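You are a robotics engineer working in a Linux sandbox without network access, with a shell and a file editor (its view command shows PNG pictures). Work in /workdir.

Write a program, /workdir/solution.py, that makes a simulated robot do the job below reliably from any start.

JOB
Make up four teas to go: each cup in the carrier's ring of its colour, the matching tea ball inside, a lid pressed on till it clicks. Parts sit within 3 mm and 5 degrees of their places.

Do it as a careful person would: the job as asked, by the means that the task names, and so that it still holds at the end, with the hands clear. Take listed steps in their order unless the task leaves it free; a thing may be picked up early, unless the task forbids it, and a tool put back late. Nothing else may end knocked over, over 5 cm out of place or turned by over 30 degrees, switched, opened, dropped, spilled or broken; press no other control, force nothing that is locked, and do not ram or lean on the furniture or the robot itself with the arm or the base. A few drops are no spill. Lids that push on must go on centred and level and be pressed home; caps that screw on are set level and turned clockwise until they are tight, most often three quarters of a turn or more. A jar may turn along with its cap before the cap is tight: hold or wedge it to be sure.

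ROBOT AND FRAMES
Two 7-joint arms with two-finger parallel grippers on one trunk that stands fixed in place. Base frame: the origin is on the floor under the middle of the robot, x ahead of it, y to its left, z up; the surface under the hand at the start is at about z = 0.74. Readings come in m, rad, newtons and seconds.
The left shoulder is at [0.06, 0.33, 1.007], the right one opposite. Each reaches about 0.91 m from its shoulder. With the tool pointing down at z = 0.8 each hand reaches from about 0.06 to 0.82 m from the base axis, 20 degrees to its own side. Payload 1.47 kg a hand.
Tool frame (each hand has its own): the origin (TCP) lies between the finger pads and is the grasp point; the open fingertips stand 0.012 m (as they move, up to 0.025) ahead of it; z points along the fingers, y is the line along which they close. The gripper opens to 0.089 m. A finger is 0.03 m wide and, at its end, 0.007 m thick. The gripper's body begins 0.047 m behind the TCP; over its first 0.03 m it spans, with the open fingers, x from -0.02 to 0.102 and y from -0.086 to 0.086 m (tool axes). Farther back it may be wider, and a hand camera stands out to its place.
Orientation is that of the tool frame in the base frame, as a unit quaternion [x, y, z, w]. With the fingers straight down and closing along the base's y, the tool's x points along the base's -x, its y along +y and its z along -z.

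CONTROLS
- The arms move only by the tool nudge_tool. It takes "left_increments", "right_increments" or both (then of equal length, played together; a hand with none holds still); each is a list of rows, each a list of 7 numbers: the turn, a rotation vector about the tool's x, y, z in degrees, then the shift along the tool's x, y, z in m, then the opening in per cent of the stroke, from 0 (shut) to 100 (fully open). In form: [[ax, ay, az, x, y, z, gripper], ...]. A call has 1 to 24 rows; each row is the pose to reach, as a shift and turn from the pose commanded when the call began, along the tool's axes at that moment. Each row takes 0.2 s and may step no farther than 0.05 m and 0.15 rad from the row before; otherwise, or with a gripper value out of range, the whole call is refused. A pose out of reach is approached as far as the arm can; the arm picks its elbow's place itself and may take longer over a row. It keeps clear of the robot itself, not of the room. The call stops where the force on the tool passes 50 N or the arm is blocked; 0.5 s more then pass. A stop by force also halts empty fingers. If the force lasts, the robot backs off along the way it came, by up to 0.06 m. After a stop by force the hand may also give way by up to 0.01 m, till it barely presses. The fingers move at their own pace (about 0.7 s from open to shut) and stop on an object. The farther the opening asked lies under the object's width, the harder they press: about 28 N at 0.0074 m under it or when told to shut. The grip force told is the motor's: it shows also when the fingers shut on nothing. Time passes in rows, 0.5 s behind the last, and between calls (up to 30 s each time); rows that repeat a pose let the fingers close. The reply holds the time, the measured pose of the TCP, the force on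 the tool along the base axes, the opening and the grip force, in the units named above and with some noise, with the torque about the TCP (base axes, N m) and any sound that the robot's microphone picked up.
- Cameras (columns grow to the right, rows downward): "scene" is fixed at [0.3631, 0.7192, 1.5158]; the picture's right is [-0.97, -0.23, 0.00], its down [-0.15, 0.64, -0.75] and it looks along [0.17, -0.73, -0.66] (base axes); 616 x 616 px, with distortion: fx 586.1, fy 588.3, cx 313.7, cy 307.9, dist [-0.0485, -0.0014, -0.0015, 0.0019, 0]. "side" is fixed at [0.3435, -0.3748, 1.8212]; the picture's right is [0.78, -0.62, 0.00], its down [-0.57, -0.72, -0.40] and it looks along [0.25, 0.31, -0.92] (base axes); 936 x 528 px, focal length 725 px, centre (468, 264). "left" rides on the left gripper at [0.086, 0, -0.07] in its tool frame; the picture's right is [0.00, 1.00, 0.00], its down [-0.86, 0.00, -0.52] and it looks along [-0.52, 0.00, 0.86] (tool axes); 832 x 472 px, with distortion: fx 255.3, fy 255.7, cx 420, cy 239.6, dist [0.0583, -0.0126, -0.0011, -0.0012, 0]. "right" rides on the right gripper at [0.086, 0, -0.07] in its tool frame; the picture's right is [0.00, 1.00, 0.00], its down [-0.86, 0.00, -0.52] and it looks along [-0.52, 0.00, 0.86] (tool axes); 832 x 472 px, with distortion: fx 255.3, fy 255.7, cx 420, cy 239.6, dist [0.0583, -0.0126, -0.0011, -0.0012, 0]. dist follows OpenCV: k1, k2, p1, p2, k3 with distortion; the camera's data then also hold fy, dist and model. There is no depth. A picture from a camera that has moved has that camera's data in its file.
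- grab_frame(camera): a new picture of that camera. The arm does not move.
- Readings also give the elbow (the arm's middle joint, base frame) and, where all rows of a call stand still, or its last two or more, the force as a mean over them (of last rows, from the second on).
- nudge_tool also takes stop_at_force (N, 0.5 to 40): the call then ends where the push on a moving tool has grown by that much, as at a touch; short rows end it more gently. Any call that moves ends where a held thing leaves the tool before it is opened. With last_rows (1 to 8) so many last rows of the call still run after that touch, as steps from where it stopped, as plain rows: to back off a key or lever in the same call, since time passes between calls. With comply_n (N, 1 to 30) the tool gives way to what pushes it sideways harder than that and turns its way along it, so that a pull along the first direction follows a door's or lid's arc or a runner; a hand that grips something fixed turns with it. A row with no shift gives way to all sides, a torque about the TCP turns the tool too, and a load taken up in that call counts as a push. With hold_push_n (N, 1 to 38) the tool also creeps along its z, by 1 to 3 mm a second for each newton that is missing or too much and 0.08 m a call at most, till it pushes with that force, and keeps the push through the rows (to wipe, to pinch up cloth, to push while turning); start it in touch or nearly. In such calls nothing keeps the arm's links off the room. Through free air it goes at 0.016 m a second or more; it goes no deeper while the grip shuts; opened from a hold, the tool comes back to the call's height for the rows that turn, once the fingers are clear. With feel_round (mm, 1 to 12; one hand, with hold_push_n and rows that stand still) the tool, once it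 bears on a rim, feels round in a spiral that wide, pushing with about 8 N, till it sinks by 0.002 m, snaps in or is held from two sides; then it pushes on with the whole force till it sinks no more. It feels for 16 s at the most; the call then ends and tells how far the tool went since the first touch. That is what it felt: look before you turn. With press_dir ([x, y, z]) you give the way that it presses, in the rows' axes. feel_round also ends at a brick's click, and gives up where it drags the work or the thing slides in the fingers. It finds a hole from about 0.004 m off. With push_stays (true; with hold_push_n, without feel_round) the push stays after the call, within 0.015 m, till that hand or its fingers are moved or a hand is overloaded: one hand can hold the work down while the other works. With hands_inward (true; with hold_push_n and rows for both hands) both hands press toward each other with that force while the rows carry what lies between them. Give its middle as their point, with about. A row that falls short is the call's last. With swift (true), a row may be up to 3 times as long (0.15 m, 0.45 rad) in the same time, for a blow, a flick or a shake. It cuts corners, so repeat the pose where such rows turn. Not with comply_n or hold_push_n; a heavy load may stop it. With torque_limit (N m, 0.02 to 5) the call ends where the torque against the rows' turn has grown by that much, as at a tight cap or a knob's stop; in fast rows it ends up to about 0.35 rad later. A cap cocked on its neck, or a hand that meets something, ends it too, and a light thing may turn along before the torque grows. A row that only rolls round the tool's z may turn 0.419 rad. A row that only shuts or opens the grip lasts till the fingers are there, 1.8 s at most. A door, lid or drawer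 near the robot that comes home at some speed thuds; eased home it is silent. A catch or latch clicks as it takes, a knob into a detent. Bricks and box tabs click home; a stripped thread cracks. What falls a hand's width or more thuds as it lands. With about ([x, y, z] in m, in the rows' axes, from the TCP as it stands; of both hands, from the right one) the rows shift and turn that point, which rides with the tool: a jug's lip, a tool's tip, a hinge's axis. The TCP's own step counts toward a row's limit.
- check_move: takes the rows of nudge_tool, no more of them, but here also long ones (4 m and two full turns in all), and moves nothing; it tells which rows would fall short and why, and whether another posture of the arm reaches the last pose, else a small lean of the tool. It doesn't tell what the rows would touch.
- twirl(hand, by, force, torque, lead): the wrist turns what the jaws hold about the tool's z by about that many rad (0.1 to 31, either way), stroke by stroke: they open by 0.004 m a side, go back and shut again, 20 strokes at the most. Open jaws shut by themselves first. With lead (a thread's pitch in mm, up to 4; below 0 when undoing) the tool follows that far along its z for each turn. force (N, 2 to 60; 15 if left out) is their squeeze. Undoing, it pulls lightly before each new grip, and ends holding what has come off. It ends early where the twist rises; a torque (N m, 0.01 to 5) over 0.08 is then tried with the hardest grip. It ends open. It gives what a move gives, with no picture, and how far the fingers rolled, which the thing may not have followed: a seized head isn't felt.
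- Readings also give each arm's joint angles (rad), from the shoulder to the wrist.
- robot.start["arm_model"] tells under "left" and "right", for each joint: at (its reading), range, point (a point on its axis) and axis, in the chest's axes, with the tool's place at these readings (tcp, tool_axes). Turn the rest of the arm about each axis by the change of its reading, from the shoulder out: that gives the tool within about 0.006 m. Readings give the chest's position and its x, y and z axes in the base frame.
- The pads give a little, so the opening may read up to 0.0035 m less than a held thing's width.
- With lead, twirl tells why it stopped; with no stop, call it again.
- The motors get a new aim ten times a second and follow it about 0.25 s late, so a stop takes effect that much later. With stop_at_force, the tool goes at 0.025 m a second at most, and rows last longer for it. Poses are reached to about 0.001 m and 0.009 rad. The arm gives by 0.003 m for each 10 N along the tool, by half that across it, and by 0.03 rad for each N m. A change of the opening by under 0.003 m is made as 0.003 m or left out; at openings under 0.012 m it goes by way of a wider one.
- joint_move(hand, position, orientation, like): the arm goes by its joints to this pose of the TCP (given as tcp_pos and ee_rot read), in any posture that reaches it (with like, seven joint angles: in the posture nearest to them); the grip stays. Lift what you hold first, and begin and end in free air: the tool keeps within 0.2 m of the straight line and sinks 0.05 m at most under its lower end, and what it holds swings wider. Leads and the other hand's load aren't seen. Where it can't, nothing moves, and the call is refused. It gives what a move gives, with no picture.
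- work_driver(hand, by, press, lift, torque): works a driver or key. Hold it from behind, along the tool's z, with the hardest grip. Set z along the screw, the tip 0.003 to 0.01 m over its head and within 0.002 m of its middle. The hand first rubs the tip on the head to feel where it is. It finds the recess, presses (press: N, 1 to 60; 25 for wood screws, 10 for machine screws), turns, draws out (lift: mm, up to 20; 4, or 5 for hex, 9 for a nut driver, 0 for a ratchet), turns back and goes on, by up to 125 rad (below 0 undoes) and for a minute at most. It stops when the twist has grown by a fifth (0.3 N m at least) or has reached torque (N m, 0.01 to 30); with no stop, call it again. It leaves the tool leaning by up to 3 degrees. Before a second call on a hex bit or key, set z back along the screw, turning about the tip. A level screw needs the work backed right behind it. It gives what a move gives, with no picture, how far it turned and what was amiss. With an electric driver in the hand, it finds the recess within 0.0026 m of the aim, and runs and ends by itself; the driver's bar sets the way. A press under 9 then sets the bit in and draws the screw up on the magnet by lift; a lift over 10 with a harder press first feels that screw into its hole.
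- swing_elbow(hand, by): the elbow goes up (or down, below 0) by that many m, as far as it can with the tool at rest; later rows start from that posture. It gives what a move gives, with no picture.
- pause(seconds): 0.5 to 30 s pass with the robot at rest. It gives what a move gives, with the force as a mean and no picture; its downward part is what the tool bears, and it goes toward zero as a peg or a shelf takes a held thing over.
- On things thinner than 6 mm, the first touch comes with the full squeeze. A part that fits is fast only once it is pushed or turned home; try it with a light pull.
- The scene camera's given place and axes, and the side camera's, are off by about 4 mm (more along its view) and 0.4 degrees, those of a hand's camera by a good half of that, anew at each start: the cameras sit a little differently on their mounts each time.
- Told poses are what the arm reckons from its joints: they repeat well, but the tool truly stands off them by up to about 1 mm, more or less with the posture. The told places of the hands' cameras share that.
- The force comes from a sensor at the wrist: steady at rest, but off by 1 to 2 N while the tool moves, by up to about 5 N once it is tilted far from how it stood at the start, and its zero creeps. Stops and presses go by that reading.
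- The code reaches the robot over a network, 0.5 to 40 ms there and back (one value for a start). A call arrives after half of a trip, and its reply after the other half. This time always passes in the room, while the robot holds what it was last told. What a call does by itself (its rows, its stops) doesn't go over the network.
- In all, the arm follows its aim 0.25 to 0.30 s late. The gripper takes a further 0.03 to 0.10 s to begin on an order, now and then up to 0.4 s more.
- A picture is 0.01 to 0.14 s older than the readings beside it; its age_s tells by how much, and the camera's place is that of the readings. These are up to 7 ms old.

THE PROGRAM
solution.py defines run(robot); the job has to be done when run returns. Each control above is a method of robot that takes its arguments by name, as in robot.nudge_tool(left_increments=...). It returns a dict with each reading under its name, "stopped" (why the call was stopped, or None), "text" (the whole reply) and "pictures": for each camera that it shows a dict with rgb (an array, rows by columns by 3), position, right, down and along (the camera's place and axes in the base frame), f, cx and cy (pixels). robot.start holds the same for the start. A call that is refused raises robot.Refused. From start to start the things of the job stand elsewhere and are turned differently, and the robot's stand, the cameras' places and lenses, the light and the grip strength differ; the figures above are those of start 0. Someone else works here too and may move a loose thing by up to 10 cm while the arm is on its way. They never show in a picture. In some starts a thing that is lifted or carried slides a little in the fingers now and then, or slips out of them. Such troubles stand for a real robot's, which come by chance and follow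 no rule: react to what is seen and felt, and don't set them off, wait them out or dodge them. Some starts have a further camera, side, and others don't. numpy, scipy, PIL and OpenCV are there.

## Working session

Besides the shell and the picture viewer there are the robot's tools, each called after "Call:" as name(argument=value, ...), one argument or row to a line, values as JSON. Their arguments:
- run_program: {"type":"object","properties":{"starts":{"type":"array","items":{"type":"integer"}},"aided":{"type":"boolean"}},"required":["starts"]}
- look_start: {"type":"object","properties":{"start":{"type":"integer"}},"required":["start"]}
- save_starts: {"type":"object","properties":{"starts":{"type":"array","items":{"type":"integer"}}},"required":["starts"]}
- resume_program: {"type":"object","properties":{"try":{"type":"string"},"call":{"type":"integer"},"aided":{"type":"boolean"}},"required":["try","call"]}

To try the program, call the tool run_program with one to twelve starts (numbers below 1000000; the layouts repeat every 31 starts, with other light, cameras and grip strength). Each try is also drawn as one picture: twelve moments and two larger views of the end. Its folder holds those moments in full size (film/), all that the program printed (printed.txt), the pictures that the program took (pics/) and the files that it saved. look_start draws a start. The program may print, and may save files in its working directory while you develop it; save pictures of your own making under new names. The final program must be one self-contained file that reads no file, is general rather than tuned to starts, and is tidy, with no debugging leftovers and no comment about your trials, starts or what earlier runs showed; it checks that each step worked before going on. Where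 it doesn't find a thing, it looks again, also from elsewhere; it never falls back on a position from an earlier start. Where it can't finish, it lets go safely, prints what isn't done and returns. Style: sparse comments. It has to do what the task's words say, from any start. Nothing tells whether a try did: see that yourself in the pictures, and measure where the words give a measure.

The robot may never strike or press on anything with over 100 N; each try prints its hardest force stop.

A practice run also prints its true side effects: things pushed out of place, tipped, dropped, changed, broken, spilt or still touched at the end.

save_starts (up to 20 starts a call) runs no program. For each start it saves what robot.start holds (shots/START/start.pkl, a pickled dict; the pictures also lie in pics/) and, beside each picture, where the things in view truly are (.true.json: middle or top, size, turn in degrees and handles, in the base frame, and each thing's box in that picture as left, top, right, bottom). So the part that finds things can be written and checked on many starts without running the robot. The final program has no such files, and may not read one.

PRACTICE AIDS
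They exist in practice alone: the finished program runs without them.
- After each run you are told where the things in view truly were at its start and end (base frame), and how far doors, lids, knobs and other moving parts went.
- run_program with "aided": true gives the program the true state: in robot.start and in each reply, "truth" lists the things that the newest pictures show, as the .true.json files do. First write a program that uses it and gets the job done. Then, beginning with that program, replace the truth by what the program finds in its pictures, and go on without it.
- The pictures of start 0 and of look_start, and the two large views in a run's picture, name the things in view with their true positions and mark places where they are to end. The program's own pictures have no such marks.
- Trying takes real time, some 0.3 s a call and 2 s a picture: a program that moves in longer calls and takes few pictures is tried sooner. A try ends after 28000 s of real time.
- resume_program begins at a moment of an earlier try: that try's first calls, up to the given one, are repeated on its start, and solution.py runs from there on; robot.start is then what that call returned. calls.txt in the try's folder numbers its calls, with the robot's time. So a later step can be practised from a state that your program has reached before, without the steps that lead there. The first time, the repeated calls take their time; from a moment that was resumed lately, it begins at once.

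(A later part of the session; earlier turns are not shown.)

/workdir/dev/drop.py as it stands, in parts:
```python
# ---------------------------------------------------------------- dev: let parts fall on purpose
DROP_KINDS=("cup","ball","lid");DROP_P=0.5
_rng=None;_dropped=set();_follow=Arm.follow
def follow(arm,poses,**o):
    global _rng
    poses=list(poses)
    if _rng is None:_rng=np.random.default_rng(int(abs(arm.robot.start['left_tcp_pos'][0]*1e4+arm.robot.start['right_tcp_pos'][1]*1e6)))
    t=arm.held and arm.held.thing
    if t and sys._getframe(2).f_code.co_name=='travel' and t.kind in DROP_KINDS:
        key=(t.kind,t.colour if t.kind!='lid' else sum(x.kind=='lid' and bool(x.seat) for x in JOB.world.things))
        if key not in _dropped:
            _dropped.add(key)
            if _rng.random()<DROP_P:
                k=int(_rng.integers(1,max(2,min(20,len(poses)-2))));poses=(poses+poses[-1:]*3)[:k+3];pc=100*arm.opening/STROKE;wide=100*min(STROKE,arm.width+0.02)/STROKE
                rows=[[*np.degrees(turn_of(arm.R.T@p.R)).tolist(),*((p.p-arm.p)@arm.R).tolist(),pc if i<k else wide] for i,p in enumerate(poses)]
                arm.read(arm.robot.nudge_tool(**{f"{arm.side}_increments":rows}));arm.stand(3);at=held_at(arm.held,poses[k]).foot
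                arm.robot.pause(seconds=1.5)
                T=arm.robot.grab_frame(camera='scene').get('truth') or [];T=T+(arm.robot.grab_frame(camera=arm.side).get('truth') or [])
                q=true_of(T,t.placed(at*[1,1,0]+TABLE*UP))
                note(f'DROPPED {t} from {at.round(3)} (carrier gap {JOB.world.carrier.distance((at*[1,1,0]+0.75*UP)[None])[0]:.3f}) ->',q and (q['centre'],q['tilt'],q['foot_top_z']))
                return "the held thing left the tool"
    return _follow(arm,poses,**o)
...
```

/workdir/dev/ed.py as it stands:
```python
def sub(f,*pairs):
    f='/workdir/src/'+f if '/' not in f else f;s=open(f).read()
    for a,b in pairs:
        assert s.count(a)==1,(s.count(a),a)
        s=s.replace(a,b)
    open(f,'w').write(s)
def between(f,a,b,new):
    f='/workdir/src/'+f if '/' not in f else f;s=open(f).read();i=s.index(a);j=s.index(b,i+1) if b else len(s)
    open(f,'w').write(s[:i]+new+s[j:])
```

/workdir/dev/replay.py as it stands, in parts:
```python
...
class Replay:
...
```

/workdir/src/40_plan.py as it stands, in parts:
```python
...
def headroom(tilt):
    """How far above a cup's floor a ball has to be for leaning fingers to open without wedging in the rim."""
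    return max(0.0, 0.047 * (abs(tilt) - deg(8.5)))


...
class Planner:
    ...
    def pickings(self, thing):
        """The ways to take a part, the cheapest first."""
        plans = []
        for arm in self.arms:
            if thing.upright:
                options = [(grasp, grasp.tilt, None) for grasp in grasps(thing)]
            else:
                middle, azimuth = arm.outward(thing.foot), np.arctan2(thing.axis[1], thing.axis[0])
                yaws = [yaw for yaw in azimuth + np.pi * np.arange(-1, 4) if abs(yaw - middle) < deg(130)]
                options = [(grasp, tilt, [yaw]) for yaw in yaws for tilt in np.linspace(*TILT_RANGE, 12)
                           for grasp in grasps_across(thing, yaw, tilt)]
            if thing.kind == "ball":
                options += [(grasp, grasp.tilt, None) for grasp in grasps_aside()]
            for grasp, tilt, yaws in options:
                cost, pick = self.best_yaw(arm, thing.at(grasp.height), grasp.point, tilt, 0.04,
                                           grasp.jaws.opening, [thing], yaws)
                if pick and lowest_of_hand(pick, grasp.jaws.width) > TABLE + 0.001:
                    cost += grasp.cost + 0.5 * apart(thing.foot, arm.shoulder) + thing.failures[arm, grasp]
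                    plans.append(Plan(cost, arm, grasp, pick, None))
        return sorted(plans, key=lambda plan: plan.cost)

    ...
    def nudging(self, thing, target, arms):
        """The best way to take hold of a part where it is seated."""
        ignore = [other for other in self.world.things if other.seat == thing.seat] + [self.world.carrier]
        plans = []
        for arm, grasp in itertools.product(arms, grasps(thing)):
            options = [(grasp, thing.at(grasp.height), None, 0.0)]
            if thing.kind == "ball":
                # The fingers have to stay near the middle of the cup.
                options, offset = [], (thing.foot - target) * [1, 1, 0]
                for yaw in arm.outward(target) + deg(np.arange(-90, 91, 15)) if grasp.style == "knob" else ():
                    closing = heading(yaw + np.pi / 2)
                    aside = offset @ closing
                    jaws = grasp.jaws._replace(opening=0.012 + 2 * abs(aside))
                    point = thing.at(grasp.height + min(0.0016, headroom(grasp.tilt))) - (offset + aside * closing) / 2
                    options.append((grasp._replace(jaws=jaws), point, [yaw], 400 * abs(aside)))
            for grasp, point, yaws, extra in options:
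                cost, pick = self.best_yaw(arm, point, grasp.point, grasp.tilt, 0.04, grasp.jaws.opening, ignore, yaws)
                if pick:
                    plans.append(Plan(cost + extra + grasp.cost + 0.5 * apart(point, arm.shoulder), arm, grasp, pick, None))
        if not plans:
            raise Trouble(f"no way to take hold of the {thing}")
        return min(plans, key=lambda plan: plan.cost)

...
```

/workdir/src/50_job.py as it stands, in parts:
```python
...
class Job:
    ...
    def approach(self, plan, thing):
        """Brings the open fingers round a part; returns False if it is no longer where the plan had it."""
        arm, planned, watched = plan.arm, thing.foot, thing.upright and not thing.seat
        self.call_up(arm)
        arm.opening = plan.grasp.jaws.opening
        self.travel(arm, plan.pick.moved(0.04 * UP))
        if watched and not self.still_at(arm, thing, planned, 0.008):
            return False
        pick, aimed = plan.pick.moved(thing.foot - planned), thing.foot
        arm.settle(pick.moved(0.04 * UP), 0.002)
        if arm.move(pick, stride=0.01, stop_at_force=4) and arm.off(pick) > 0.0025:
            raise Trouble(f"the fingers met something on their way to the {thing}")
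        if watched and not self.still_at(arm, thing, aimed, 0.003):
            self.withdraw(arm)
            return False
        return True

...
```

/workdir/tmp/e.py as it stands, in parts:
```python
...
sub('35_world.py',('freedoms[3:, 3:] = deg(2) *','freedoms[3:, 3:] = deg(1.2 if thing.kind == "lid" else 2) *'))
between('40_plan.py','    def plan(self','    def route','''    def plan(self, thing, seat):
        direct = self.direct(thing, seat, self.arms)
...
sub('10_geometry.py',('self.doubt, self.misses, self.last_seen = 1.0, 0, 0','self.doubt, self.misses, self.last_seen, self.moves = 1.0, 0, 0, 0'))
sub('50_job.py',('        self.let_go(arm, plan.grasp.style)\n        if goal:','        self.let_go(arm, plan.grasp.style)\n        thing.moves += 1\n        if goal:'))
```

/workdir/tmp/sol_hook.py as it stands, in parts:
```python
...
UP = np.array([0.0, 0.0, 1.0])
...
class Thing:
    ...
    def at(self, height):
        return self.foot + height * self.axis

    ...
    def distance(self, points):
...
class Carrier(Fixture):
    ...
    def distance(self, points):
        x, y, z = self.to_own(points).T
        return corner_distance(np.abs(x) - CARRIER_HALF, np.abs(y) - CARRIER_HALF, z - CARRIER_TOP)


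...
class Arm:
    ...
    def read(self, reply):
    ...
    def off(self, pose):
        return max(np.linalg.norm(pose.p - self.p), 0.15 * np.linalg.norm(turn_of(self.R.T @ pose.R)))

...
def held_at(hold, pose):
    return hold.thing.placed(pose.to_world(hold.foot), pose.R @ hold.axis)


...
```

```bash
cd /workdir && python - <<'E'
import sys;sys.path.insert(0,'dev')
from ed import *
sub('40_plan.py',("""opening=0.012 + 2 * abs(aside))""","opening=0.0116 + 2 * abs(aside))"),
("thing.at(grasp.height + min(0.0016, headroom(grasp.tilt)))","thing.at(grasp.height)"))
sub('50_job.py',("arm.off(pick) > 0.0025","arm.off(pick) > 0.0012"))
s=open('dev/drop.py').read()
s=s.replace("k=int(_rng.integers(1,max(2,min(20,len(poses)-2))));","""gaps=[JOB.world.carrier.distance((held_at(arm.held,p).foot*[1,1,0]+0.75*UP)[None])[0] for p in poses[:20]];near=[i for i,g in enumerate(gaps) if i and -0.005<g<0.06]
                k=int(_rng.choice(near)) if near else 2;""").replace("DROP_P=0.5","DROP_P=0.3")
open('dev/drop_near.py','w').write(s)
E
./build.sh hook drop_near
```

```text
1810 solution.py
```

Call:
run_program(
  starts=[186,187,188,189,190,191,193,194],
  aided=true,
)

```text
start 186: the program ran to its end; ended at 709 s after 481 calls; force stops 0; side effects: none; picture: runs/028_start186/film.png
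truly, at the start (base frame, m): red cup middle [0.669, -0.268, 0.776], turned -21.0 degrees; red tea ball middle [0.44, 0.237, 0.754], turned -98.0 degrees; yellow cup middle [0.478, -0.023, 0.776], turned -119.0 degrees; yellow tea ball middle [0.81, -0.438, 0.754], turned 157.0 degrees; green cup middle [0.833, -0.097, 0.776], turned -167.0 degrees; green tea ball middle [0.355, 0.208, 0.754], turned 143.0 degrees; blue cup middle [0.449, 0.141, 0.776], turned -112.0 degrees; blue tea ball middle [0.415, -0.172, 0.754], turned -81.0 degrees; cup lid middle [0.754, 0.339, 0.751], turned 12.0 degrees; cup lid middle [0.54, -0.338, 0.751], turned -71.0 degrees; cup lid middle [0.562, 0.111, 0.751], turned -91.0 degrees; cup lid middle [0.663, -0.392, 0.751], turned -99.0 degrees; cup carrier middle [0.655, -0.05, 0.758], turned -90.0 degrees
truly, at the end (base frame, m): red cup middle [0.703, 0.0, 0.78], turned -14.0 degrees; red tea ball middle [0.703, 0.0, 0.763], turned -96.0 degrees; yellow cup middle [0.703, -0.098, 0.78], turned -123.0 degrees; yellow tea ball middle [0.703, -0.098, 0.763], turned 74.0 degrees; green cup middle [0.607, -0.003, 0.78], turned -166.0 degrees; green tea ball middle [0.607, -0.004, 0.763], turned 133.0 degrees; blue cup middle [0.606, -0.098, 0.78], turned -124.0 degrees; blue tea ball middle [0.607, -0.097, 0.763], turned -81.0 degrees; cup lid middle [0.607, -0.003, 0.821], turned 9.0 degrees; cup lid middle [0.703, -0.098, 0.821], turned -66.0 degrees; cup lid middle [0.703, 0.0, 0.821], turned -94.0 degrees; cup lid middle [0.624, -0.17, 0.753], turned -95.0 degrees
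yellow cup: the yellow cup slipped out
yellow ball: the yellow ball slipped out
blue lid: the lid slipped out
not done: the lid of the blue tea

start 187: the program ran to its end; ended at 678 s after 429 calls; force stops 0; side effects: none; picture: runs/028_start187/film.png
truly, at the start (base frame, m): red cup middle [0.406, -0.098, 0.776], turned 79.0 degrees; red tea ball middle [0.644, 0.164, 0.754], turned -23.0 degrees; yellow cup middle [0.741, 0.271, 0.776], turned 56.0 degrees; yellow tea ball middle [0.772, -0.244, 0.754], turned 59.0 degrees; green cup middle [0.512, -0.282, 0.776], turned -4.0 degrees; green tea ball middle [0.802, 0.045, 0.754], turned -40.0 degrees; blue cup middle [0.446, 0.023, 0.776], turned 164.0 degrees; blue tea ball middle [0.7, -0.341, 0.754], turned 75.0 degrees; cup lid middle [0.757, 0.172, 0.751], turned -96.0 degrees; cup lid middle [0.623, -0.431, 0.751], turned -119.0 degrees; cup lid middle [0.485, 0.198, 0.751], turned 56.0 degrees; cup lid middle [0.822, -0.092, 0.751], turned -76.0 degrees
truly, at the end (base frame, m): red cup middle [0.703, 0.048, 0.78], turned 92.0 degrees; red tea ball middle [0.703, 0.048, 0.763], turned -30.0 degrees; yellow cup middle [0.704, -0.048, 0.78], turned 23.0 degrees; yellow tea ball middle [0.705, -0.047, 0.763], turned 60.0 degrees; green cup middle [0.607, 0.049, 0.78], turned 10.0 degrees; green tea ball middle [0.607, 0.049, 0.763], turned -32.0 degrees; blue cup middle [0.608, -0.048, 0.78], turned 168.0 degrees; blue tea ball middle [0.609, -0.048, 0.763], turned 102.0 degrees; cup lid middle [0.703, 0.048, 0.821], turned -92.0 degrees; cup lid middle [0.608, -0.048, 0.821], turned -112.0 degrees; cup lid middle [0.607, 0.049, 0.821], turned 56.0 degrees; cup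 lid middle [0.704, -0.048, 0.821], turned -76.0 degrees
blue ball: the blue ball slipped out
green lid: the lid slipped out

start 188: the program ran to its end; ended at 697 s after 482 calls; force stops 0; side effects: none; picture: runs/028_start188/film.png
truly, at the start (base frame, m): red cup middle [0.448, -0.05, 0.776], turned -131.0 degrees; red tea ball middle [0.386, 0.212, 0.754], turned -83.0 degrees; yellow cup middle [0.613, 0.5, 0.776], turned -170.0 degrees; yellow tea ball middle [0.58, -0.116, 0.754], turned 143.0 degrees; green cup middle [0.68, -0.282, 0.776], turned 82.0 degrees; green tea ball middle [0.414, 0.423, 0.754], turned -96.0 degrees; blue cup middle [0.665, 0.304, 0.776], turned -77.0 degrees; blue tea ball middle [0.562, -0.178, 0.754], turned -6.0 degrees; cup lid middle [0.529, 0.603, 0.751], turned 61.0 degrees; cup lid middle [0.441, 0.091, 0.751], turned -157.0 degrees; cup lid middle [0.872, 0.465, 0.751], turned -147.0 degrees; cup lid middle [0.748, -0.056, 0.751], turned 114.0 degrees; cup carrier middle [0.655, 0.15, 0.758], turned -90.0 degrees
truly, at the end (base frame, m): red cup middle [0.705, 0.196, 0.78], turned -128.0 degrees; red tea ball middle [0.704, 0.196, 0.763], turned -79.0 degrees; yellow cup middle [0.704, 0.101, 0.78], turned 61.0 degrees; yellow tea ball middle [0.705, 0.1, 0.763], turned 149.0 degrees; green cup middle [0.608, 0.198, 0.78], turned -52.0 degrees; blue cup middle [0.609, 0.102, 0.78], turned -112.0 degrees; blue tea ball middle [0.609, 0.102, 0.763], turned 1.0 degrees; cup lid middle [0.609, 0.102, 0.821], turned 92.0 degrees; cup lid middle [0.704, 0.101, 0.821], turned -164.0 degrees; cup lid middle [0.608, 0.198, 0.821], turned -154.0 degrees; cup lid middle [0.705, 0.196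, 0.821], turned 113.0 degrees; cup carrier middle [0.656, 0.149, 0.758], turned -90.0 degrees
yellow cup: the yellow cup slipped out
green cup: the green cup slipped out
green ball: the green ball slipped out
yellow lid: the lid slipped out
blue lid: the lid slipped out

start 189: the program ran to its end; ended at 678 s after 457 calls; force stops 0; side effects: none; picture: runs/028_start189/film.png
truly, at the start (base frame, m): red cup middle [0.408, -0.272, 0.776], turned 82.0 degrees; red tea ball middle [0.569, 0.375, 0.754], turned 90.0 degrees; yellow cup middle [0.359, 0.027, 0.776], turned 131.0 degrees; yellow tea ball middle [0.903, -0.182, 0.754], turned 47.0 degrees; green cup middle [0.556, -0.235, 0.776], turned -102.0 degrees; green tea ball middle [0.631, 0.383, 0.754], turned 118.0 degrees; blue cup middle [0.45, 0.393, 0.776], turned 22.0 degrees; blue tea ball middle [0.551, -0.39, 0.754], turned 38.0 degrees; cup lid middle [0.444, 0.129, 0.751], turned 106.0 degrees; cup lid middle [0.777, -0.386, 0.751], turned -11.0 degrees; cup lid middle [0.593, 0.244, 0.751], turned 97.0 degrees; cup lid middle [0.677, -0.244, 0.751], turned 130.0 degrees; cup carrier middle [0.605, 0.0, 0.758], turned -90.0 degrees; leaflet middle [0.849, 0.075, 0.873], turned -86.0 degrees
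truly, at the end (base frame, m): red cup middle [0.655, 0.045, 0.78], turned 87.0 degrees; red tea ball middle [0.654, 0.044, 0.763], turned 94.0 degrees; yellow cup middle [0.653, -0.049, 0.78], turned 130.0 degrees; yellow tea ball middle [0.654, -0.05, 0.763], turned 12.0 degrees; green cup middle [0.558, 0.047, 0.78], turned -96.0 degrees; green tea ball middle [0.557, 0.047, 0.763], turned 141.0 degrees; blue cup middle [0.557, -0.048, 0.78], turned -24.0 degrees; blue tea ball middle [0.557, -0.049, 0.763], turned 44.0 degrees; cup lid middle [0.558, 0.047, 0.821], turned 104.0 degrees; cup lid middle [0.557, -0.048, 0.821], turned -8.0 degrees; cup lid middle [0.655, 0.045, 0.821], turned 95.0 degrees; cup lid middle [0.653, -0.049, 0.821], turned 131.0 degrees
yellow cup: the yellow cup slipped out
green cup: the green cup slipped out
red ball: the red ball slipped out
green ball: the green ball slipped out

start 190: the program ran to its end; ended at 532 s after 366 calls; force stops 0; side effects: none; picture: runs/028_start190/film.png
truly, at the start (base frame, m): red cup middle [0.341, 0.078, 0.776], turned 154.0 degrees; red tea ball middle [0.761, 0.307, 0.754], turned 143.0 degrees; yellow cup middle [0.441, 0.333, 0.776], turned 91.0 degrees; yellow tea ball middle [0.586, 0.0, 0.754], turned -179.0 degrees; green cup middle [0.295, -0.074, 0.776], turned -72.0 degrees; green tea ball middle [0.581, 0.286, 0.754], turned -168.0 degrees; blue cup middle [0.656, 0.562, 0.776], turned -11.0 degrees; blue tea ball middle [0.764, 0.005, 0.754], turned 93.0 degrees; cup lid middle [0.538, 0.446, 0.751], turned 73.0 degrees; cup lid middle [0.617, -0.103, 0.751], turned -94.0 degrees; cup lid middle [0.688, 0.43, 0.751], turned 14.0 degrees; cup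 lid middle [0.75, -0.147, 0.751], turned -98.0 degrees; cup carrier middle [0.605, 0.15, 0.758], turned -90.0 degrees
truly, at the end (base frame, m): red cup middle [0.627, 0.144, 0.78], turned 154.0 degrees; red tea ball middle [0.627, 0.146, 0.763], turned 146.0 degrees; yellow cup middle [0.623, 0.048, 0.78], turned 52.0 degrees; yellow tea ball middle [0.624, 0.041, 0.763], turned 175.0 degrees; green cup middle [0.531, 0.151, 0.78], turned -59.0 degrees; green tea ball middle [0.537, 0.156, 0.764], turned -147.0 degrees; blue cup middle [0.527, 0.054, 0.78], turned -29.0 degrees; blue tea ball middle [0.527, 0.047, 0.763], turned 84.0 degrees; cup lid middle [0.531, 0.151, 0.821], turned 59.0 degrees; cup lid middle [0.623, 0.048, 0.821], turned -97.0 degrees; cup lid middle [0.627, 0.144, 0.821], turned -55.0 degrees; cup lid middle [0.527, 0.054, 0.821], turned -103.0 degrees
red cup: the red cup slipped out
red lid: the lid slipped out
green lid: the lid slipped out

start 191: the program ran to its end; ended at 1105 s after 709 calls; force stops 0; side effects: none; picture: runs/028_start191/film.png
truly, at the start (base frame, m): red cup middle [0.698, 0.169, 0.776], turned -68.0 degrees; red tea ball middle [0.582, 0.15, 0.754], turned -107.0 degrees; yellow cup middle [0.372, 0.359, 0.776], turned 124.0 degrees; yellow tea ball middle [0.731, -0.227, 0.754], turned 33.0 degrees; green cup middle [0.744, -0.152, 0.776], turned 107.0 degrees; green tea ball middle [0.532, 0.151, 0.754], turned 39.0 degrees; blue cup middle [0.556, 0.298, 0.776], turned -52.0 degrees; blue tea ball middle [0.694, -0.38, 0.754], turned -160.0 degrees; cup lid middle [0.717, 0.316, 0.751], turned -60.0 degrees; cup lid middle [0.623, -0.269, 0.751], turned 97.0 degrees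; cup lid middle [0.482, 0.455, 0.751], turned 56.0 degrees; cup lid middle [0.627, -0.463, 0.751], turned 126.0 degrees; cup carrier middle [0.605, 0.0, 0.758], turned -90.0 degrees
truly, at the end (base frame, m): 
yellow cup: the yellow cup slipped out
green cup: the green cup slipped out
red lid: the lid slipped out
yellow lid: the lid slipped out
yellow lid: the fingers shut beside the lid
yellow lid: the fingers shut beside the lid
yellow lid: the fingers shut beside the lid
green lid: the fingers shut beside the lid
green lid: the fingers shut beside the lid
green lid: the fingers shut beside the lid
green lid: the fingers shut beside the lid
blue lid: the fingers shut beside the lid
blue lid: the fingers shut beside the lid
blue lid: the fingers shut beside the lid
blue lid: the fingers shut beside the lid
yellow lid: the fingers shut beside the lid
yellow lid: the fingers shut beside the lid
yellow lid: the fingers shut beside the lid
yellow lid: the fingers shut beside the lid
green lid: the fingers shut beside the lid
green lid: the fingers shut beside the lid
green lid: the fingers shut beside the lid
green lid: the fingers shut beside the lid
blue lid: the fingers shut beside the lid
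blue lid: the fingers shut beside the lid
blue lid: the fingers shut beside the lid
blue lid: the fingers shut beside the lid
not done: the lid of the green tea
not done: the lid of the blue tea
not done: the lid of the yellow tea

start 193: the program ran to its end; ended at 719 s after 466 calls; force stops 0; side effects: none; picture: runs/028_start193/film.png
truly, at the start (base frame, m): red cup middle [0.395, -0.216, 0.776], turned 169.0 degrees; red tea ball middle [0.535, 0.292, 0.754], turned 92.0 degrees; yellow cup middle [0.618, 0.447, 0.776], turned -131.0 degrees; yellow tea ball middle [0.46, -0.342, 0.754], turned 54.0 degrees; green cup middle [0.623, -0.079, 0.776], turned 18.0 degrees; green tea ball middle [0.757, 0.311, 0.754], turned -11.0 degrees; blue cup middle [0.441, 0.118, 0.776], turned 140.0 degrees; blue tea ball middle [0.649, -0.164, 0.754], turned -141.0 degrees; cup lid middle [0.45, 0.265, 0.751], turned -135.0 degrees; cup lid middle [0.556, -0.211, 0.751], turned 106.0 degrees; cup lid middle [0.655, 0.282, 0.751], turned -17.0 degrees; cup lid middle [0.452, -0.126, 0.751], turned 180.0 degrees; cup carrier middle [0.605, 0.1, 0.758], turned -90.0 degrees
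truly, at the end (base frame, m): red cup middle [0.653, 0.149, 0.78], turned -179.0 degrees; red tea ball middle [0.654, 0.149, 0.763], turned 100.0 degrees; yellow cup middle [0.651, 0.053, 0.78], turned 163.0 degrees; yellow tea ball middle [0.652, 0.054, 0.763], turned 60.0 degrees; green cup middle [0.557, 0.15, 0.78], turned 21.0 degrees; green tea ball middle [0.63, 0.208, 0.754], turned -26.0 degrees; blue cup middle [0.557, 0.054, 0.78], turned 139.0 degrees; blue tea ball middle [0.556, 0.053, 0.763], turned 176.0 degrees; cup lid middle [0.557, 0.054, 0.821], turned -139.0 degrees; cup lid middle [0.556, -0.211, 0.751], turned 106.0 degrees; cup lid middle [0.653, 0.149, 0.821], turned -14.0 degrees; cup lid middle [0.651, 0.053, 0.821], turned -172.0 degrees
yellow cup: the yellow cup slipped out
green ball: the green ball slipped out
blue ball: the blue ball slipped out
not done: the ball of the green tea
not done: the lid of the green tea

start 194: the program ran to its end; ended at 830 s after 541 calls; force stops 0; side effects: none; picture: runs/028_start194/film.png
truly, at the start (base frame, m): red cup middle [0.435, 0.054, 0.776], turned 114.0 degrees; red tea ball middle [0.448, 0.448, 0.754], turned 73.0 degrees; yellow cup middle [0.553, 0.203, 0.776], turned 22.0 degrees; yellow tea ball middle [0.425, -0.025, 0.754], turned 94.0 degrees; green cup middle [0.658, -0.191, 0.776], turned 94.0 degrees; green tea ball middle [0.789, 0.299, 0.754], turned 109.0 degrees; blue cup middle [0.402, 0.181, 0.776], turned -62.0 degrees; blue tea ball middle [0.632, -0.376, 0.754], turned -17.0 degrees; cup lid middle [0.636, 0.352, 0.751], turned 118.0 degrees; cup lid middle [0.462, -0.154, 0.751], turned 96.0 degrees; cup lid middle [0.677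, 0.182, 0.751], turned 22.0 degrees; cup lid middle [0.423, -0.368, 0.751], turned -24.0 degrees; cup carrier middle [0.605, 0.0, 0.758], turned -90.0 degrees
truly, at the end (base frame, m): red cup middle [0.653, 0.048, 0.78], turned 124.0 degrees; red tea ball middle [0.653, 0.047, 0.763], turned 61.0 degrees; yellow cup middle [0.654, -0.047, 0.78], turned 30.0 degrees; yellow tea ball middle [0.654, -0.047, 0.763], turned 94.0 degrees; green cup middle [0.558, 0.049, 0.78], turned 102.0 degrees; green tea ball middle [0.558, 0.048, 0.763], turned 59.0 degrees; blue cup middle [0.556, -0.048, 0.78], turned -75.0 degrees; cup lid middle [0.558, 0.049, 0.821], turned 114.0 degrees; cup lid middle [0.654, -0.047, 0.821], turned 98.0 degrees; cup lid middle [0.653, 0.048, 0.821], turned 85.0 degrees; cup lid middle [0.556, -0.048, 0.821], turned -19.0 degrees
red cup: the red cup slipped out
yellow cup: the yellow cup slipped out
green ball: the green ball slipped out
blue ball: the blue ball slipped out
red lid: the lid slipped out
green lid: the lid slipped out
```

```bash
cd /workdir; for r in runs/028_*; do echo "== $r"; grep -h -E "DROPPED|EXAMINED|TROUBLE|CRASH|shove|MOVED" $r/log.txt | grep -v "slipped out" | cut -c1-170 | sed 's/seat None //; s/from \[[^]]*\] //' | head -16; grep -h -E "not done|gave" $r/printed.txt; done
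```

```text
== runs/028_start186
DROPPED yellow cup (carrier gap 0.055) -> ([0.484, -0.02, 0.776], 0, [0.74, 0.812])
  EXAMINED #88 True yellow cup mid [ 0.484 -0.019  0.776] lean 0 az 0 true ([0.484, -0.02, 0.776], 0)
DROPPED yellow ball (carrier gap 0.011) -> ([0.72, -0.162, 0.755], 43, [0.734, 0.777])
  EXAMINED #193 True yellow ball mid [ 0.72  -0.161  0.755] lean 43 az 122 true ([0.72, -0.162, 0.755], 43)
  EXAMINED #211 True yellow ball mid [ 0.473 -0.072  0.755] lean 43 az 92 true ([0.473, -0.073, 0.755], 43)
  EXAMINED #229 True yellow ball mid [ 0.47  -0.079  0.754] lean 0 az 0 true ([0.47, -0.08, 0.754], 0)
DROPPED lid (carrier gap 0.012) -> ([0.624, -0.17, 0.753], 4, [0.74, 0.767])
  EXAMINED #389 True lid mid [ 0.624 -0.168  0.751] lean 0 az 0 true ([0.624, -0.17, 0.753], 4)
  MOVED/UNSEEN
  MOVED/UNSEEN
  EXAMINED #407 True lid mid [ 0.625 -0.168  0.751] lean 0 az 0 true ([0.624, -0.17, 0.753], 4)
  MOVED/UNSEEN
  EXAMINED #420 True lid mid [ 0.624 -0.168  0.751] lean 0 az 0 true ([0.624, -0.17, 0.753], 4)
  MOVED/UNSEEN
  EXAMINED #433 True lid mid [ 0.623 -0.168  0.751] lean 0 az 0 true ([0.624, -0.17, 0.753], 4)
  MOVED/UNSEEN
not done: the lid of the blue tea
== runs/028_start187
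  MOVED/UNSEEN
DROPPED blue ball (carrier gap 0.035) -> ([0.633, -0.113, 0.752], 102, [0.733, 0.77])
  EXAMINED #189 True blue ball mid [ 0.633 -0.112  0.752] lean 102 az 113 true ([0.633, -0.113, 0.752], 102)
  EXAMINED #207 True blue ball mid [ 0.57  -0.19   0.751] lean 103 az 62 true ([0.569, -0.191, 0.752], 102)
  EXAMINED #228 True blue ball mid [ 0.408 -0.04   0.756] lean 42 az 103 true ([0.407, -0.041, 0.755], 43)
  EXAMINED #249 True blue ball mid [ 0.41  -0.05   0.754] lean 0 az 0 true ([0.41, -0.051, 0.754], 0)
DROPPED lid (carrier gap -0.003) -> ([0.568, 0.103, 0.774], 53, [0.729, 0.819])
  EXAMINED #336 True lid mid [0.569 0.104 0.773] lean 53 az 101 true ([0.568, 0.103, 0.774], 53)
  EXAMINED #354 True lid mid [0.471 0.069 0.751] lean 0 az 0 true ([0.47, 0.068, 0.751], 0)
  MOVED/UNSEEN
  EXAMINED #369 True lid mid [0.387 0.079 0.751] lean 0 az 0 true ([0.386, 0.078, 0.751], 0)
== runs/028_start188
DROPPED yellow cup (carrier gap 0.000) -> ([0.708, 0.469, 0.766], 83, [0.718, 0.814])
  EXAMINED #64 True yellow cup mid [0.706 0.468 0.766] lean 81 az 107 true ([0.705, 0.468, 0.766], 83)
  EXAMINED #82 True yellow cup mid [0.561 0.43  0.776] lean 0 az 0 true ([0.56, 0.429, 0.776], 0)
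  EXAMINED #120 True green cup mid [ 0.646 -0.109  0.766] lean 82 az 147 true ([0.646, -0.109, 0.766], 83)
  EXAMINED #138 True green cup mid [ 0.529 -0.302  0.766] lean 82 az 151 true ([0.529, -0.302, 0.766], 83)
  EXAMINED #158 True green cup mid [ 0.5   -0.02   0.776] lean 0 az 0 true ([0.5, -0.021, 0.776], 0)
DROPPED green ball (carrier gap 0.025) -> ([0.553, 0.257, 0.753], 78, [0.732, 0.774])
  EXAMINED #253 True green ball mid [0.553 0.257 0.753] lean 102 az -55 true ([0.553, 0.257, 0.753], 78)
  EXAMINED #271 True green ball mid [0.561 0.336 0.754] lean 0 az 0 true ([0.56, 0.336, 0.754], 0)
DROPPED lid (carrier gap 0.033) -> ([0.513, 0.089, 0.751], 0, [0.74, 0.762])
  EXAMINED #355 True lid mid [0.515 0.091 0.751] lean 0 az 0 true ([0.513, 0.089, 0.751], 0)
DROPPED lid (carrier gap 0.006) -> ([0.581, 0.255, 0.774], 51, [0.729, 0.818])
  EXAMINED #433 True lid mid [0.582 0.256 0.773] lean 51 az 99 true ([0.581, 0.255, 0.774], 51)
  EXAMINED #451 True lid mid [0.562 0.341 0.751] lean 0 az 0 true ([0.561, 0.34, 0.751], 0)
== runs/028_start189
DROPPED yellow cup (carrier gap 0.019) -> ([0.467, 0.002, 0.776], 0, [0.74, 0.812])
  EXAMINED #82 True yellow cup mid [0.467 0.002 0.776] lean 0 az 0 true ([0.467, 0.002, 0.776], 0)
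DROPPED green cup (carrier gap 0.028) -> ([0.557, -0.137, 0.776], 0, [0.74, 0.812])
  EXAMINED #123 True green cup mid [ 0.557 -0.136  0.776] lean 0 az 0 true ([0.557, -0.137, 0.776], 0)
DROPPED red ball (carrier gap 0.007) -> ([0.634, 0.102, 0.755], 43, [0.734, 0.777])
  EXAMINED #183 True red ball mid [0.634 0.102 0.755] lean 43 az -87 true ([0.634, 0.102, 0.755], 43)
  EXAMINED #203 True red ball mid [ 0.414 -0.029  0.756] lean 43 az -66 true ([0.414, -0.029, 0.755], 43)
  EXAMINED #224 True red ball mid [ 0.411 -0.021  0.754] lean 0 az 0 true ([0.41, -0.021, 0.754], 0)
DROPPED green ball (carrier gap 0.037) -> ([0.575, 0.13, 0.755], 43, [0.732, 0.778])
  EXAMINED #294 True green ball mid [0.574 0.13  0.755] lean 43 az -111 true ([0.575, 0.13, 0.755], 43)
  EXAMINED #313 True green ball mid [0.559 0.371 0.754] lean 0 az 0 true ([0.56, 0.37, 0.754], 0)
== runs/028_start190
DROPPED red cup (carrier gap 0.039) -> ([0.454, 0.122, 0.776], 0, [0.74, 0.812])
  EXAMINED #67 True red cup mid [0.456 0.122 0.776] lean 0 az 0 true ([0.454, 0.122, 0.776], 0)
DROPPED lid (carrier gap 0.012) -> ([0.664, 0.273, 0.753], 4, [0.739, 0.767])
  EXAMINED #240 True lid mid [0.665 0.273 0.751] lean 0 az 0 true ([0.664, 0.273, 0.753], 4)
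DROPPED lid (carrier gap 0.013) -> ([0.534, 0.23, 0.751], 0, [0.74, 0.762])
  EXAMINED #311 True lid mid [0.535 0.23  0.751] lean 0 az 0 true ([0.534, 0.23, 0.751], 0)
== runs/028_start191
DROPPED yellow cup (carrier gap 0.002) -> ([0.561, 0.083, 0.812], 0, [0.776, 0.848])
  EXAMINED #78 True yellow cup mid [0.561 0.084 0.811] lean 0 az 0 true ([0.561, 0.083, 0.812], 0)
DROPPED green cup (carrier gap 0.020) -> ([0.721, -0.131, 0.776], 0, [0.74, 0.812])
  EXAMINED #120 True green cup mid [ 0.721 -0.131  0.776] lean 0 az 0 true ([0.721, -0.131, 0.776], 0)
  MOVED/UNSEEN
DROPPED lid (carrier gap 0.003) -> ([0.636, -0.108, 0.775], 56, [0.734, 0.816])
  EXAMINED #257 True lid mid [ 0.636 -0.108  0.774] lean 56 az -90 true ([0.636, -0.108, 0.775], 56)
  EXAMINED #275 True lid mid [ 0.56  -0.198  0.751] lean 0 az 0 true ([0.559, -0.199, 0.751], 0)
DROPPED lid (carrier gap -0.001) -> None
  EXAMINED #322 True lid mid [0.753 0.079 0.768] lean 0 az 0 true None
TROUBLE the fingers shut beside the lid call 328
  EXAMINED #338 True lid mid [0.753 0.079 0.768] lean 0 az 0 true None
TROUBLE the fingers shut beside the lid call 344
  EXAMINED #356 True lid mid [0.753 0.079 0.768] lean 0 az 0 true None
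TROUBLE the fingers shut beside the lid call 362
  EXAMINED #372 True lid mid [0.753 0.079 0.768] lean 0 az 0 true None
not done: the lid of the green tea
not done: the lid of the blue tea
not done: the lid of the yellow tea
== runs/028_start193
DROPPED yellow cup (carrier gap -0.001) -> ([0.585, 0.237, 0.766], 83, [0.721, 0.811])
  EXAMINED #76 True yellow cup mid [0.585 0.237 0.766] lean 82 az 119 true ([0.585, 0.237, 0.766], 83)
  EXAMINED #95 True yellow cup mid [0.559 0.4   0.776] lean 0 az 0 true ([0.559, 0.4, 0.776], 0)
  MOVED/UNSEEN
  MOVED/UNSEEN
DROPPED green ball (carrier gap 0.027) -> ([0.63, 0.207, 0.754], 0, [0.74, 0.769])
  EXAMINED #228 True green ball mid [0.63  0.207 0.754] lean 0 az 0 true ([0.63, 0.207, 0.754], 0)
  MOVED/UNSEEN
  MOVED/UNSEEN
  EXAMINED #246 True green ball mid [0.63  0.207 0.754] lean 0 az 0 true ([0.63, 0.207, 0.754], 0)
  MOVED/UNSEEN
  EXAMINED #259 True green ball mid [0.63  0.207 0.754] lean 0 az 0 true ([0.63, 0.207, 0.754], 0)
DROPPED blue ball (carrier gap 0.008) -> ([0.58, -0.002, 0.755], 43, [0.734, 0.777])
  EXAMINED #283 True blue ball mid [ 0.58  -0.002  0.757] lean 43 az 108 true ([0.58, -0.002, 0.755], 43)
  EXAMINED #304 True blue ball mid [0.412 0.049 0.755] lean 42 az 102 true ([0.412, 0.049, 0.755], 43)
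  EXAMINED #326 True blue ball mid [0.41  0.04  0.754] lean 0 az 0 true ([0.409, 0.04, 0.754], 0)
not done: the ball of the green tea
not done: the lid of the green tea
== runs/028_start194
  MOVED/UNSEEN
DROPPED red cup (carrier gap 0.049) -> ([0.435, 0.082, 0.776], 0, [0.74, 0.812])
  EXAMINED #53 True red cup mid [0.435 0.084 0.776] lean 0 az 0 true ([0.435, 0.082, 0.776], 0)
DROPPED yellow cup (carrier gap -0.003) -> ([0.61, 0.145, 0.766], 83, [0.719, 0.814])
  EXAMINED #94 False yellow cup mid [0.619 0.037 0.863] lean 0 az 0 true ([0.61, 0.145, 0.766], 83)
  EXAMINED #102 False yellow cup mid [0.619 0.037 0.863] lean 0 az 0 true ([0.61, 0.145, 0.766], 83)
  EXAMINED #111 True yellow cup mid [0.61  0.145 0.765] lean 81 az 85 true ([0.61, 0.145, 0.766], 83)
  EXAMINED #131 True yellow cup mid [0.501 0.304 0.766] lean 82 az 144 true ([0.501, 0.302, 0.766], 83)
  EXAMINED #151 True yellow cup mid [0.618 0.487 0.776] lean 0 az 0 true ([0.619, 0.485, 0.776], 0)
DROPPED green ball (carrier gap 0.039) -> ([0.634, 0.137, 0.755], 43, [0.734, 0.777])
  EXAMINED #264 True green ball mid [0.634 0.139 0.756] lean 42 az -149 true ([0.634, 0.137, 0.755], 43)
  EXAMINED #282 True green ball mid [0.53  0.283 0.754] lean 0 az 0 true ([0.531, 0.281, 0.754], 0)
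DROPPED blue ball (carrier gap 0.009) -> ([0.576, -0.11, 0.755], 43, [0.732, 0.778])
  EXAMINED #323 True blue ball mid [ 0.577 -0.11   0.756] lean 43 az 89 true ([0.576, -0.11, 0.755], 43)
  EXAMINED #341 True blue ball mid [ 0.563 -0.26   0.754] lean 0 az 0 true ([0.563, -0.259, 0.754], 0)
DROPPED lid (carrier gap 0.009) -> ([0.667, 0.109, 0.774], 54, [0.729, 0.819])
```

```bash
cd /workdir && sed -n '/FETCH lid red/,$p' runs/028_start190/log.txt | cut -c1-180 | head -50; sed -n '/DROPPED lid.*None/,$p' runs/028_start191/log.txt | cut -c1-180 | head -12
```

```text
FETCH lid red call 216 t=324
  plan lid [0.689 0.43 ] left boss tilt 0>0 cost 0.34 spot None
    #219 approach l n=444
    #221 approach l n=444
DROPPED lid from [0.661 0.256 0.832] (carrier gap 0.012) -> ([0.664, 0.273, 0.753], 4, [0.739, 0.767])
TROUBLE the lid slipped out call 228
    #234 postures 25 lid mid [0.665 0.275 0.75 ] lean 5 az 92 seat None
    #240 postures 25 lid mid [0.664 0.275 0.753] lean 14 az 114 seat None
  EXAMINED #240 True lid mid [0.665 0.273 0.751] lean 0 az 0 seat None true ([0.664, 0.273, 0.753], 4)
FETCH lid red call 240 t=359
  plan lid [0.665 0.273] left boss tilt 5>5 cost 1.69 spot None
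    #242 approach l n=444
    #244 approach l n=444
    #248 bring_over l n=444 car(0.8 -0.4) held foot[-3.3 0.2 36.9] lev[ 4.6 -0.3] err[-2.8 -0.7 -2.0] tilt 0.7/2
    #250 bring_over l n=444 car(1.0 -0.4) held foot[-1.5 0.1 35.7] lev[ 4.5 -0.4] err[-1.5 -0.6 -0.5] tilt 0.4/2
    #253 set_down l n=444 car(0.9 -0.5) held foot[-0.6 0.5 34.7] lev[ 4.6 -0.2] err[-0.1 -0.4 0.5] tilt 0.3/2
    pressed True ['snap'] [ 0.8 -0.2  6.2] 0.9 -1.1 0.2
    #264 inspect l n=444 car(1.0 -0.4) lid off[0.3 -1.0] err[-0.5 -0.3]
FETCH lid yellow call 264 t=393
  plan lid [ 0.618 -0.105] right boss tilt 0>0 cost 0.31 spot None
    #267 approach r n=444
    #270 approach r n=444
    #274 bring_over r n=444 car(-0.3 0.3) held foot[0.6 -0.2 33.2] lev[-0.2 -0.1] err[-0.1 -1.2 0.1] tilt 0.2/0
    #277 set_down r n=444 car(-0.2 0.3) held foot[0.9 -0.1 33.1] lev[-0.5 -0. ] err[-0.1 0.0 0.6] tilt 0.5/1
    pressed True ['snap'] [1.  0.9 5.1] 1.0 0.1 -0.1
    #287 inspect r n=444 car(-0.4 0.1) lid off[1.2 -0.6] err[-0.3 0.0]
FETCH lid green call 287 t=423
  plan lid [0.539 0.446] left boss tilt 0>0 cost 0.29 spot None
    #290 approach l n=444
    #292 approach l n=444
DROPPED lid from [0.532 0.209 0.832] (carrier gap 0.013) -> ([0.534, 0.23, 0.751], 0, [0.74, 0.762])
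TROUBLE the lid slipped out call 299
    #305 postures 22 lid mid [0.534 0.232 0.747] lean 4 az 130 seat None
    #311 postures 23 lid mid [0.536 0.23  0.75 ] lean 2 az 44 seat None
  EXAMINED #311 True lid mid [0.535 0.23  0.751] lean 0 az 0 seat None true ([0.534, 0.23, 0.751], 0)
FETCH lid green call 311 t=457
  plan lid [0.535 0.23 ] right boss tilt 14>14 cost 1.09 spot None
    #315 approach r n=444
    #317 approach r n=444
    #321 bring_over r n=444 car(0.1 0.5) held foot[-8.3 -0.0 35.8] lev[14.2  0.2] err[-0.3 0.2 -0.1] tilt 0.2/0
    #324 set_down r n=444 car(-0.1 0.7) held foot[-8.3 -0.3 35.5] lev[14.2 -0. ] err[0.5 -0.1 -0.1] tilt 0.5/0
    pressed True ['snap'] [1.2 1.1 6. ] 0.1 0.8 0.0
    #334 inspect r n=444 car(-0.2 0.7) lid off[0.2 0.7] err[-0.4 -0.1]
FETCH lid blue call 334 t=490
  plan lid [ 0.75  -0.147] right boss tilt 5>5 cost 0.56 spot None
    #336 approach r n=444
    #338 approach r n=444
    #342 bring_over r n=444 car(0.1 0.3) held foot[-2.6 -0.2 35.5] lev[ 4.9 -0. ] err[0.2 -0.2 -0.0] tilt 0.3/1
    #345 set_down r n=444 car(-0.1 0.2) held foot[-2.7 -0.1 35.6] lev[4.7 0.1] err[0.2 -0.8 -0.5] tilt 0.2/1
    pressed True ['snap'] [0.8 0.6 5.2] 0.3 0.9 -0.6
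DROPPED lid from [0.698 0.093 0.852] (carrier gap -0.001) -> None
TROUBLE the lid slipped out call 310
    #316 postures 25 lid mid [0.753 0.079 0.768] lean 5 az 28 seat None
    #322 postures 25 lid mid [0.754 0.078 0.771] lean 13 az 11 seat None
  EXAMINED #322 True lid mid [0.753 0.079 0.768] lean 0 az 0 seat None true None
FETCH lid yellow call 322 t=490
  plan lid [0.753 0.079] left boss tilt 10>10 cost 0.76 spot None
    #324 approach l n=444 ?lid [0.752 0.078]
    #326 approach l n=444 ?lid [0.752 0.078]
TROUBLE the fingers shut beside the lid call 328
    #332 postures 25 lid mid [0.752 0.077 0.77 ] lean 2 az 95 seat None
    #338 postures 25 lid mid [0.753 0.079 0.771] lean 3 az 32 seat None
```

View /workdir/runs/028_start191/film.png

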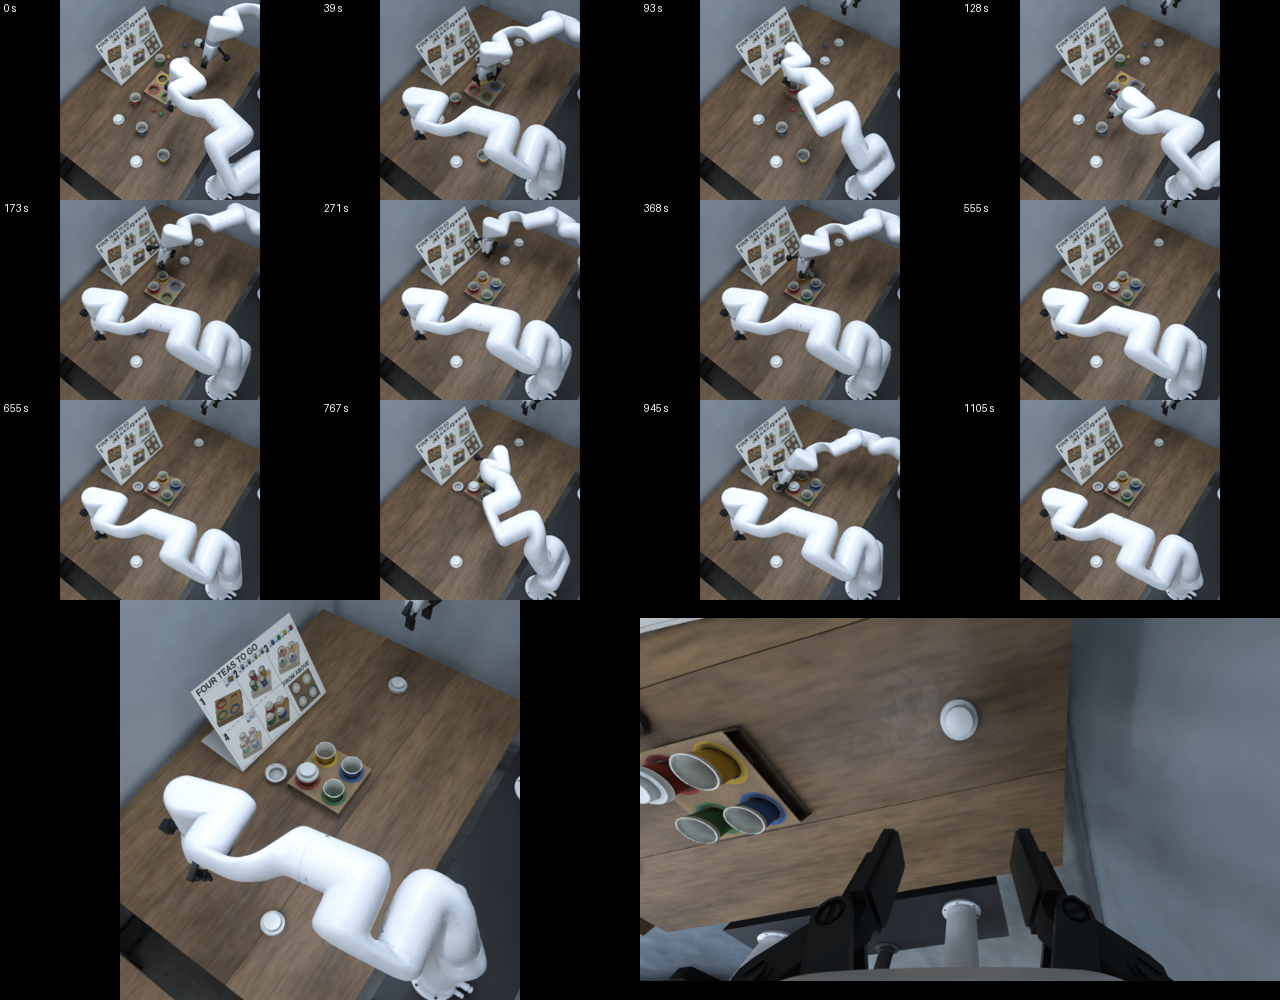

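```bash
cd /workdir && python - <<'E'
import sys;sys.path.insert(0,'dev')
from replay import *
R=Replay('runs/028_start190')
for n in range(241,251):
    name,kw,r=R.calls[n];T=r.get('truth') or []
    print(n,name,r.get('left_tcp_pos'),r.get('left_contact_force'),r.get('left_gripper_width'),r.get('stopped'),r.get('heard'),[(t['centre'],t['tilt']) for t in T if 'carrier' in t['name']],r.get('file'))
ims=[np.array(Image.open(R.calls[n][2]['file']).convert('RGB')) for n in (242,244)]
Image.fromarray(np.hstack(ims)).save('tmp/v.png')
E
```

```text
241 nudge_tool [0.6657, 0.2728, 0.8152] [0.8, 0.1, 0.5] 0.0664 None None [([0.605, 0.15, 0.758], 0)] None
242 grab_frame None None None None None [([0.605, 0.15, 0.758], 0)] runs/028_start190/pics/278_left.png
243 nudge_tool [0.6645, 0.2705, 0.7755] [0.5, 0.1, 0.7] 0.0664 None None [([0.605, 0.15, 0.758], 0)] None
244 grab_frame None None None None None [([0.605, 0.15, 0.758], 0)] runs/028_start190/pics/280_left.png
245 nudge_tool [0.665, 0.2715, 0.7775] [0.3, 0.2, 3.9] 0.042 None None [([0.605, 0.15, 0.758], 0)] None
246 nudge_tool [0.6645, 0.2717, 0.7955] [-0.1, 0.0, 0.5] 0.042 None None [([0.605, 0.15, 0.758], 0)] None
247 nudge_tool [0.6532, 0.197, 0.869] [0.3, 0.0, 0.4] 0.0416 None None [([0.576, 0.099, 0.758], 0)] None
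248 grab_frame None None None None None [([0.576, 0.099, 0.758], 0)] runs/028_start190/pics/284_left.png
249 nudge_tool [0.6262, 0.1439, 0.8692] [0.3, 0.1, 0.3] 0.0477 None None [([0.576, 0.099, 0.758], 0)] None
250 grab_frame None None None None None [([0.576, 0.099, 0.758], 0)] runs/028_start190/pics/286_left.png
```

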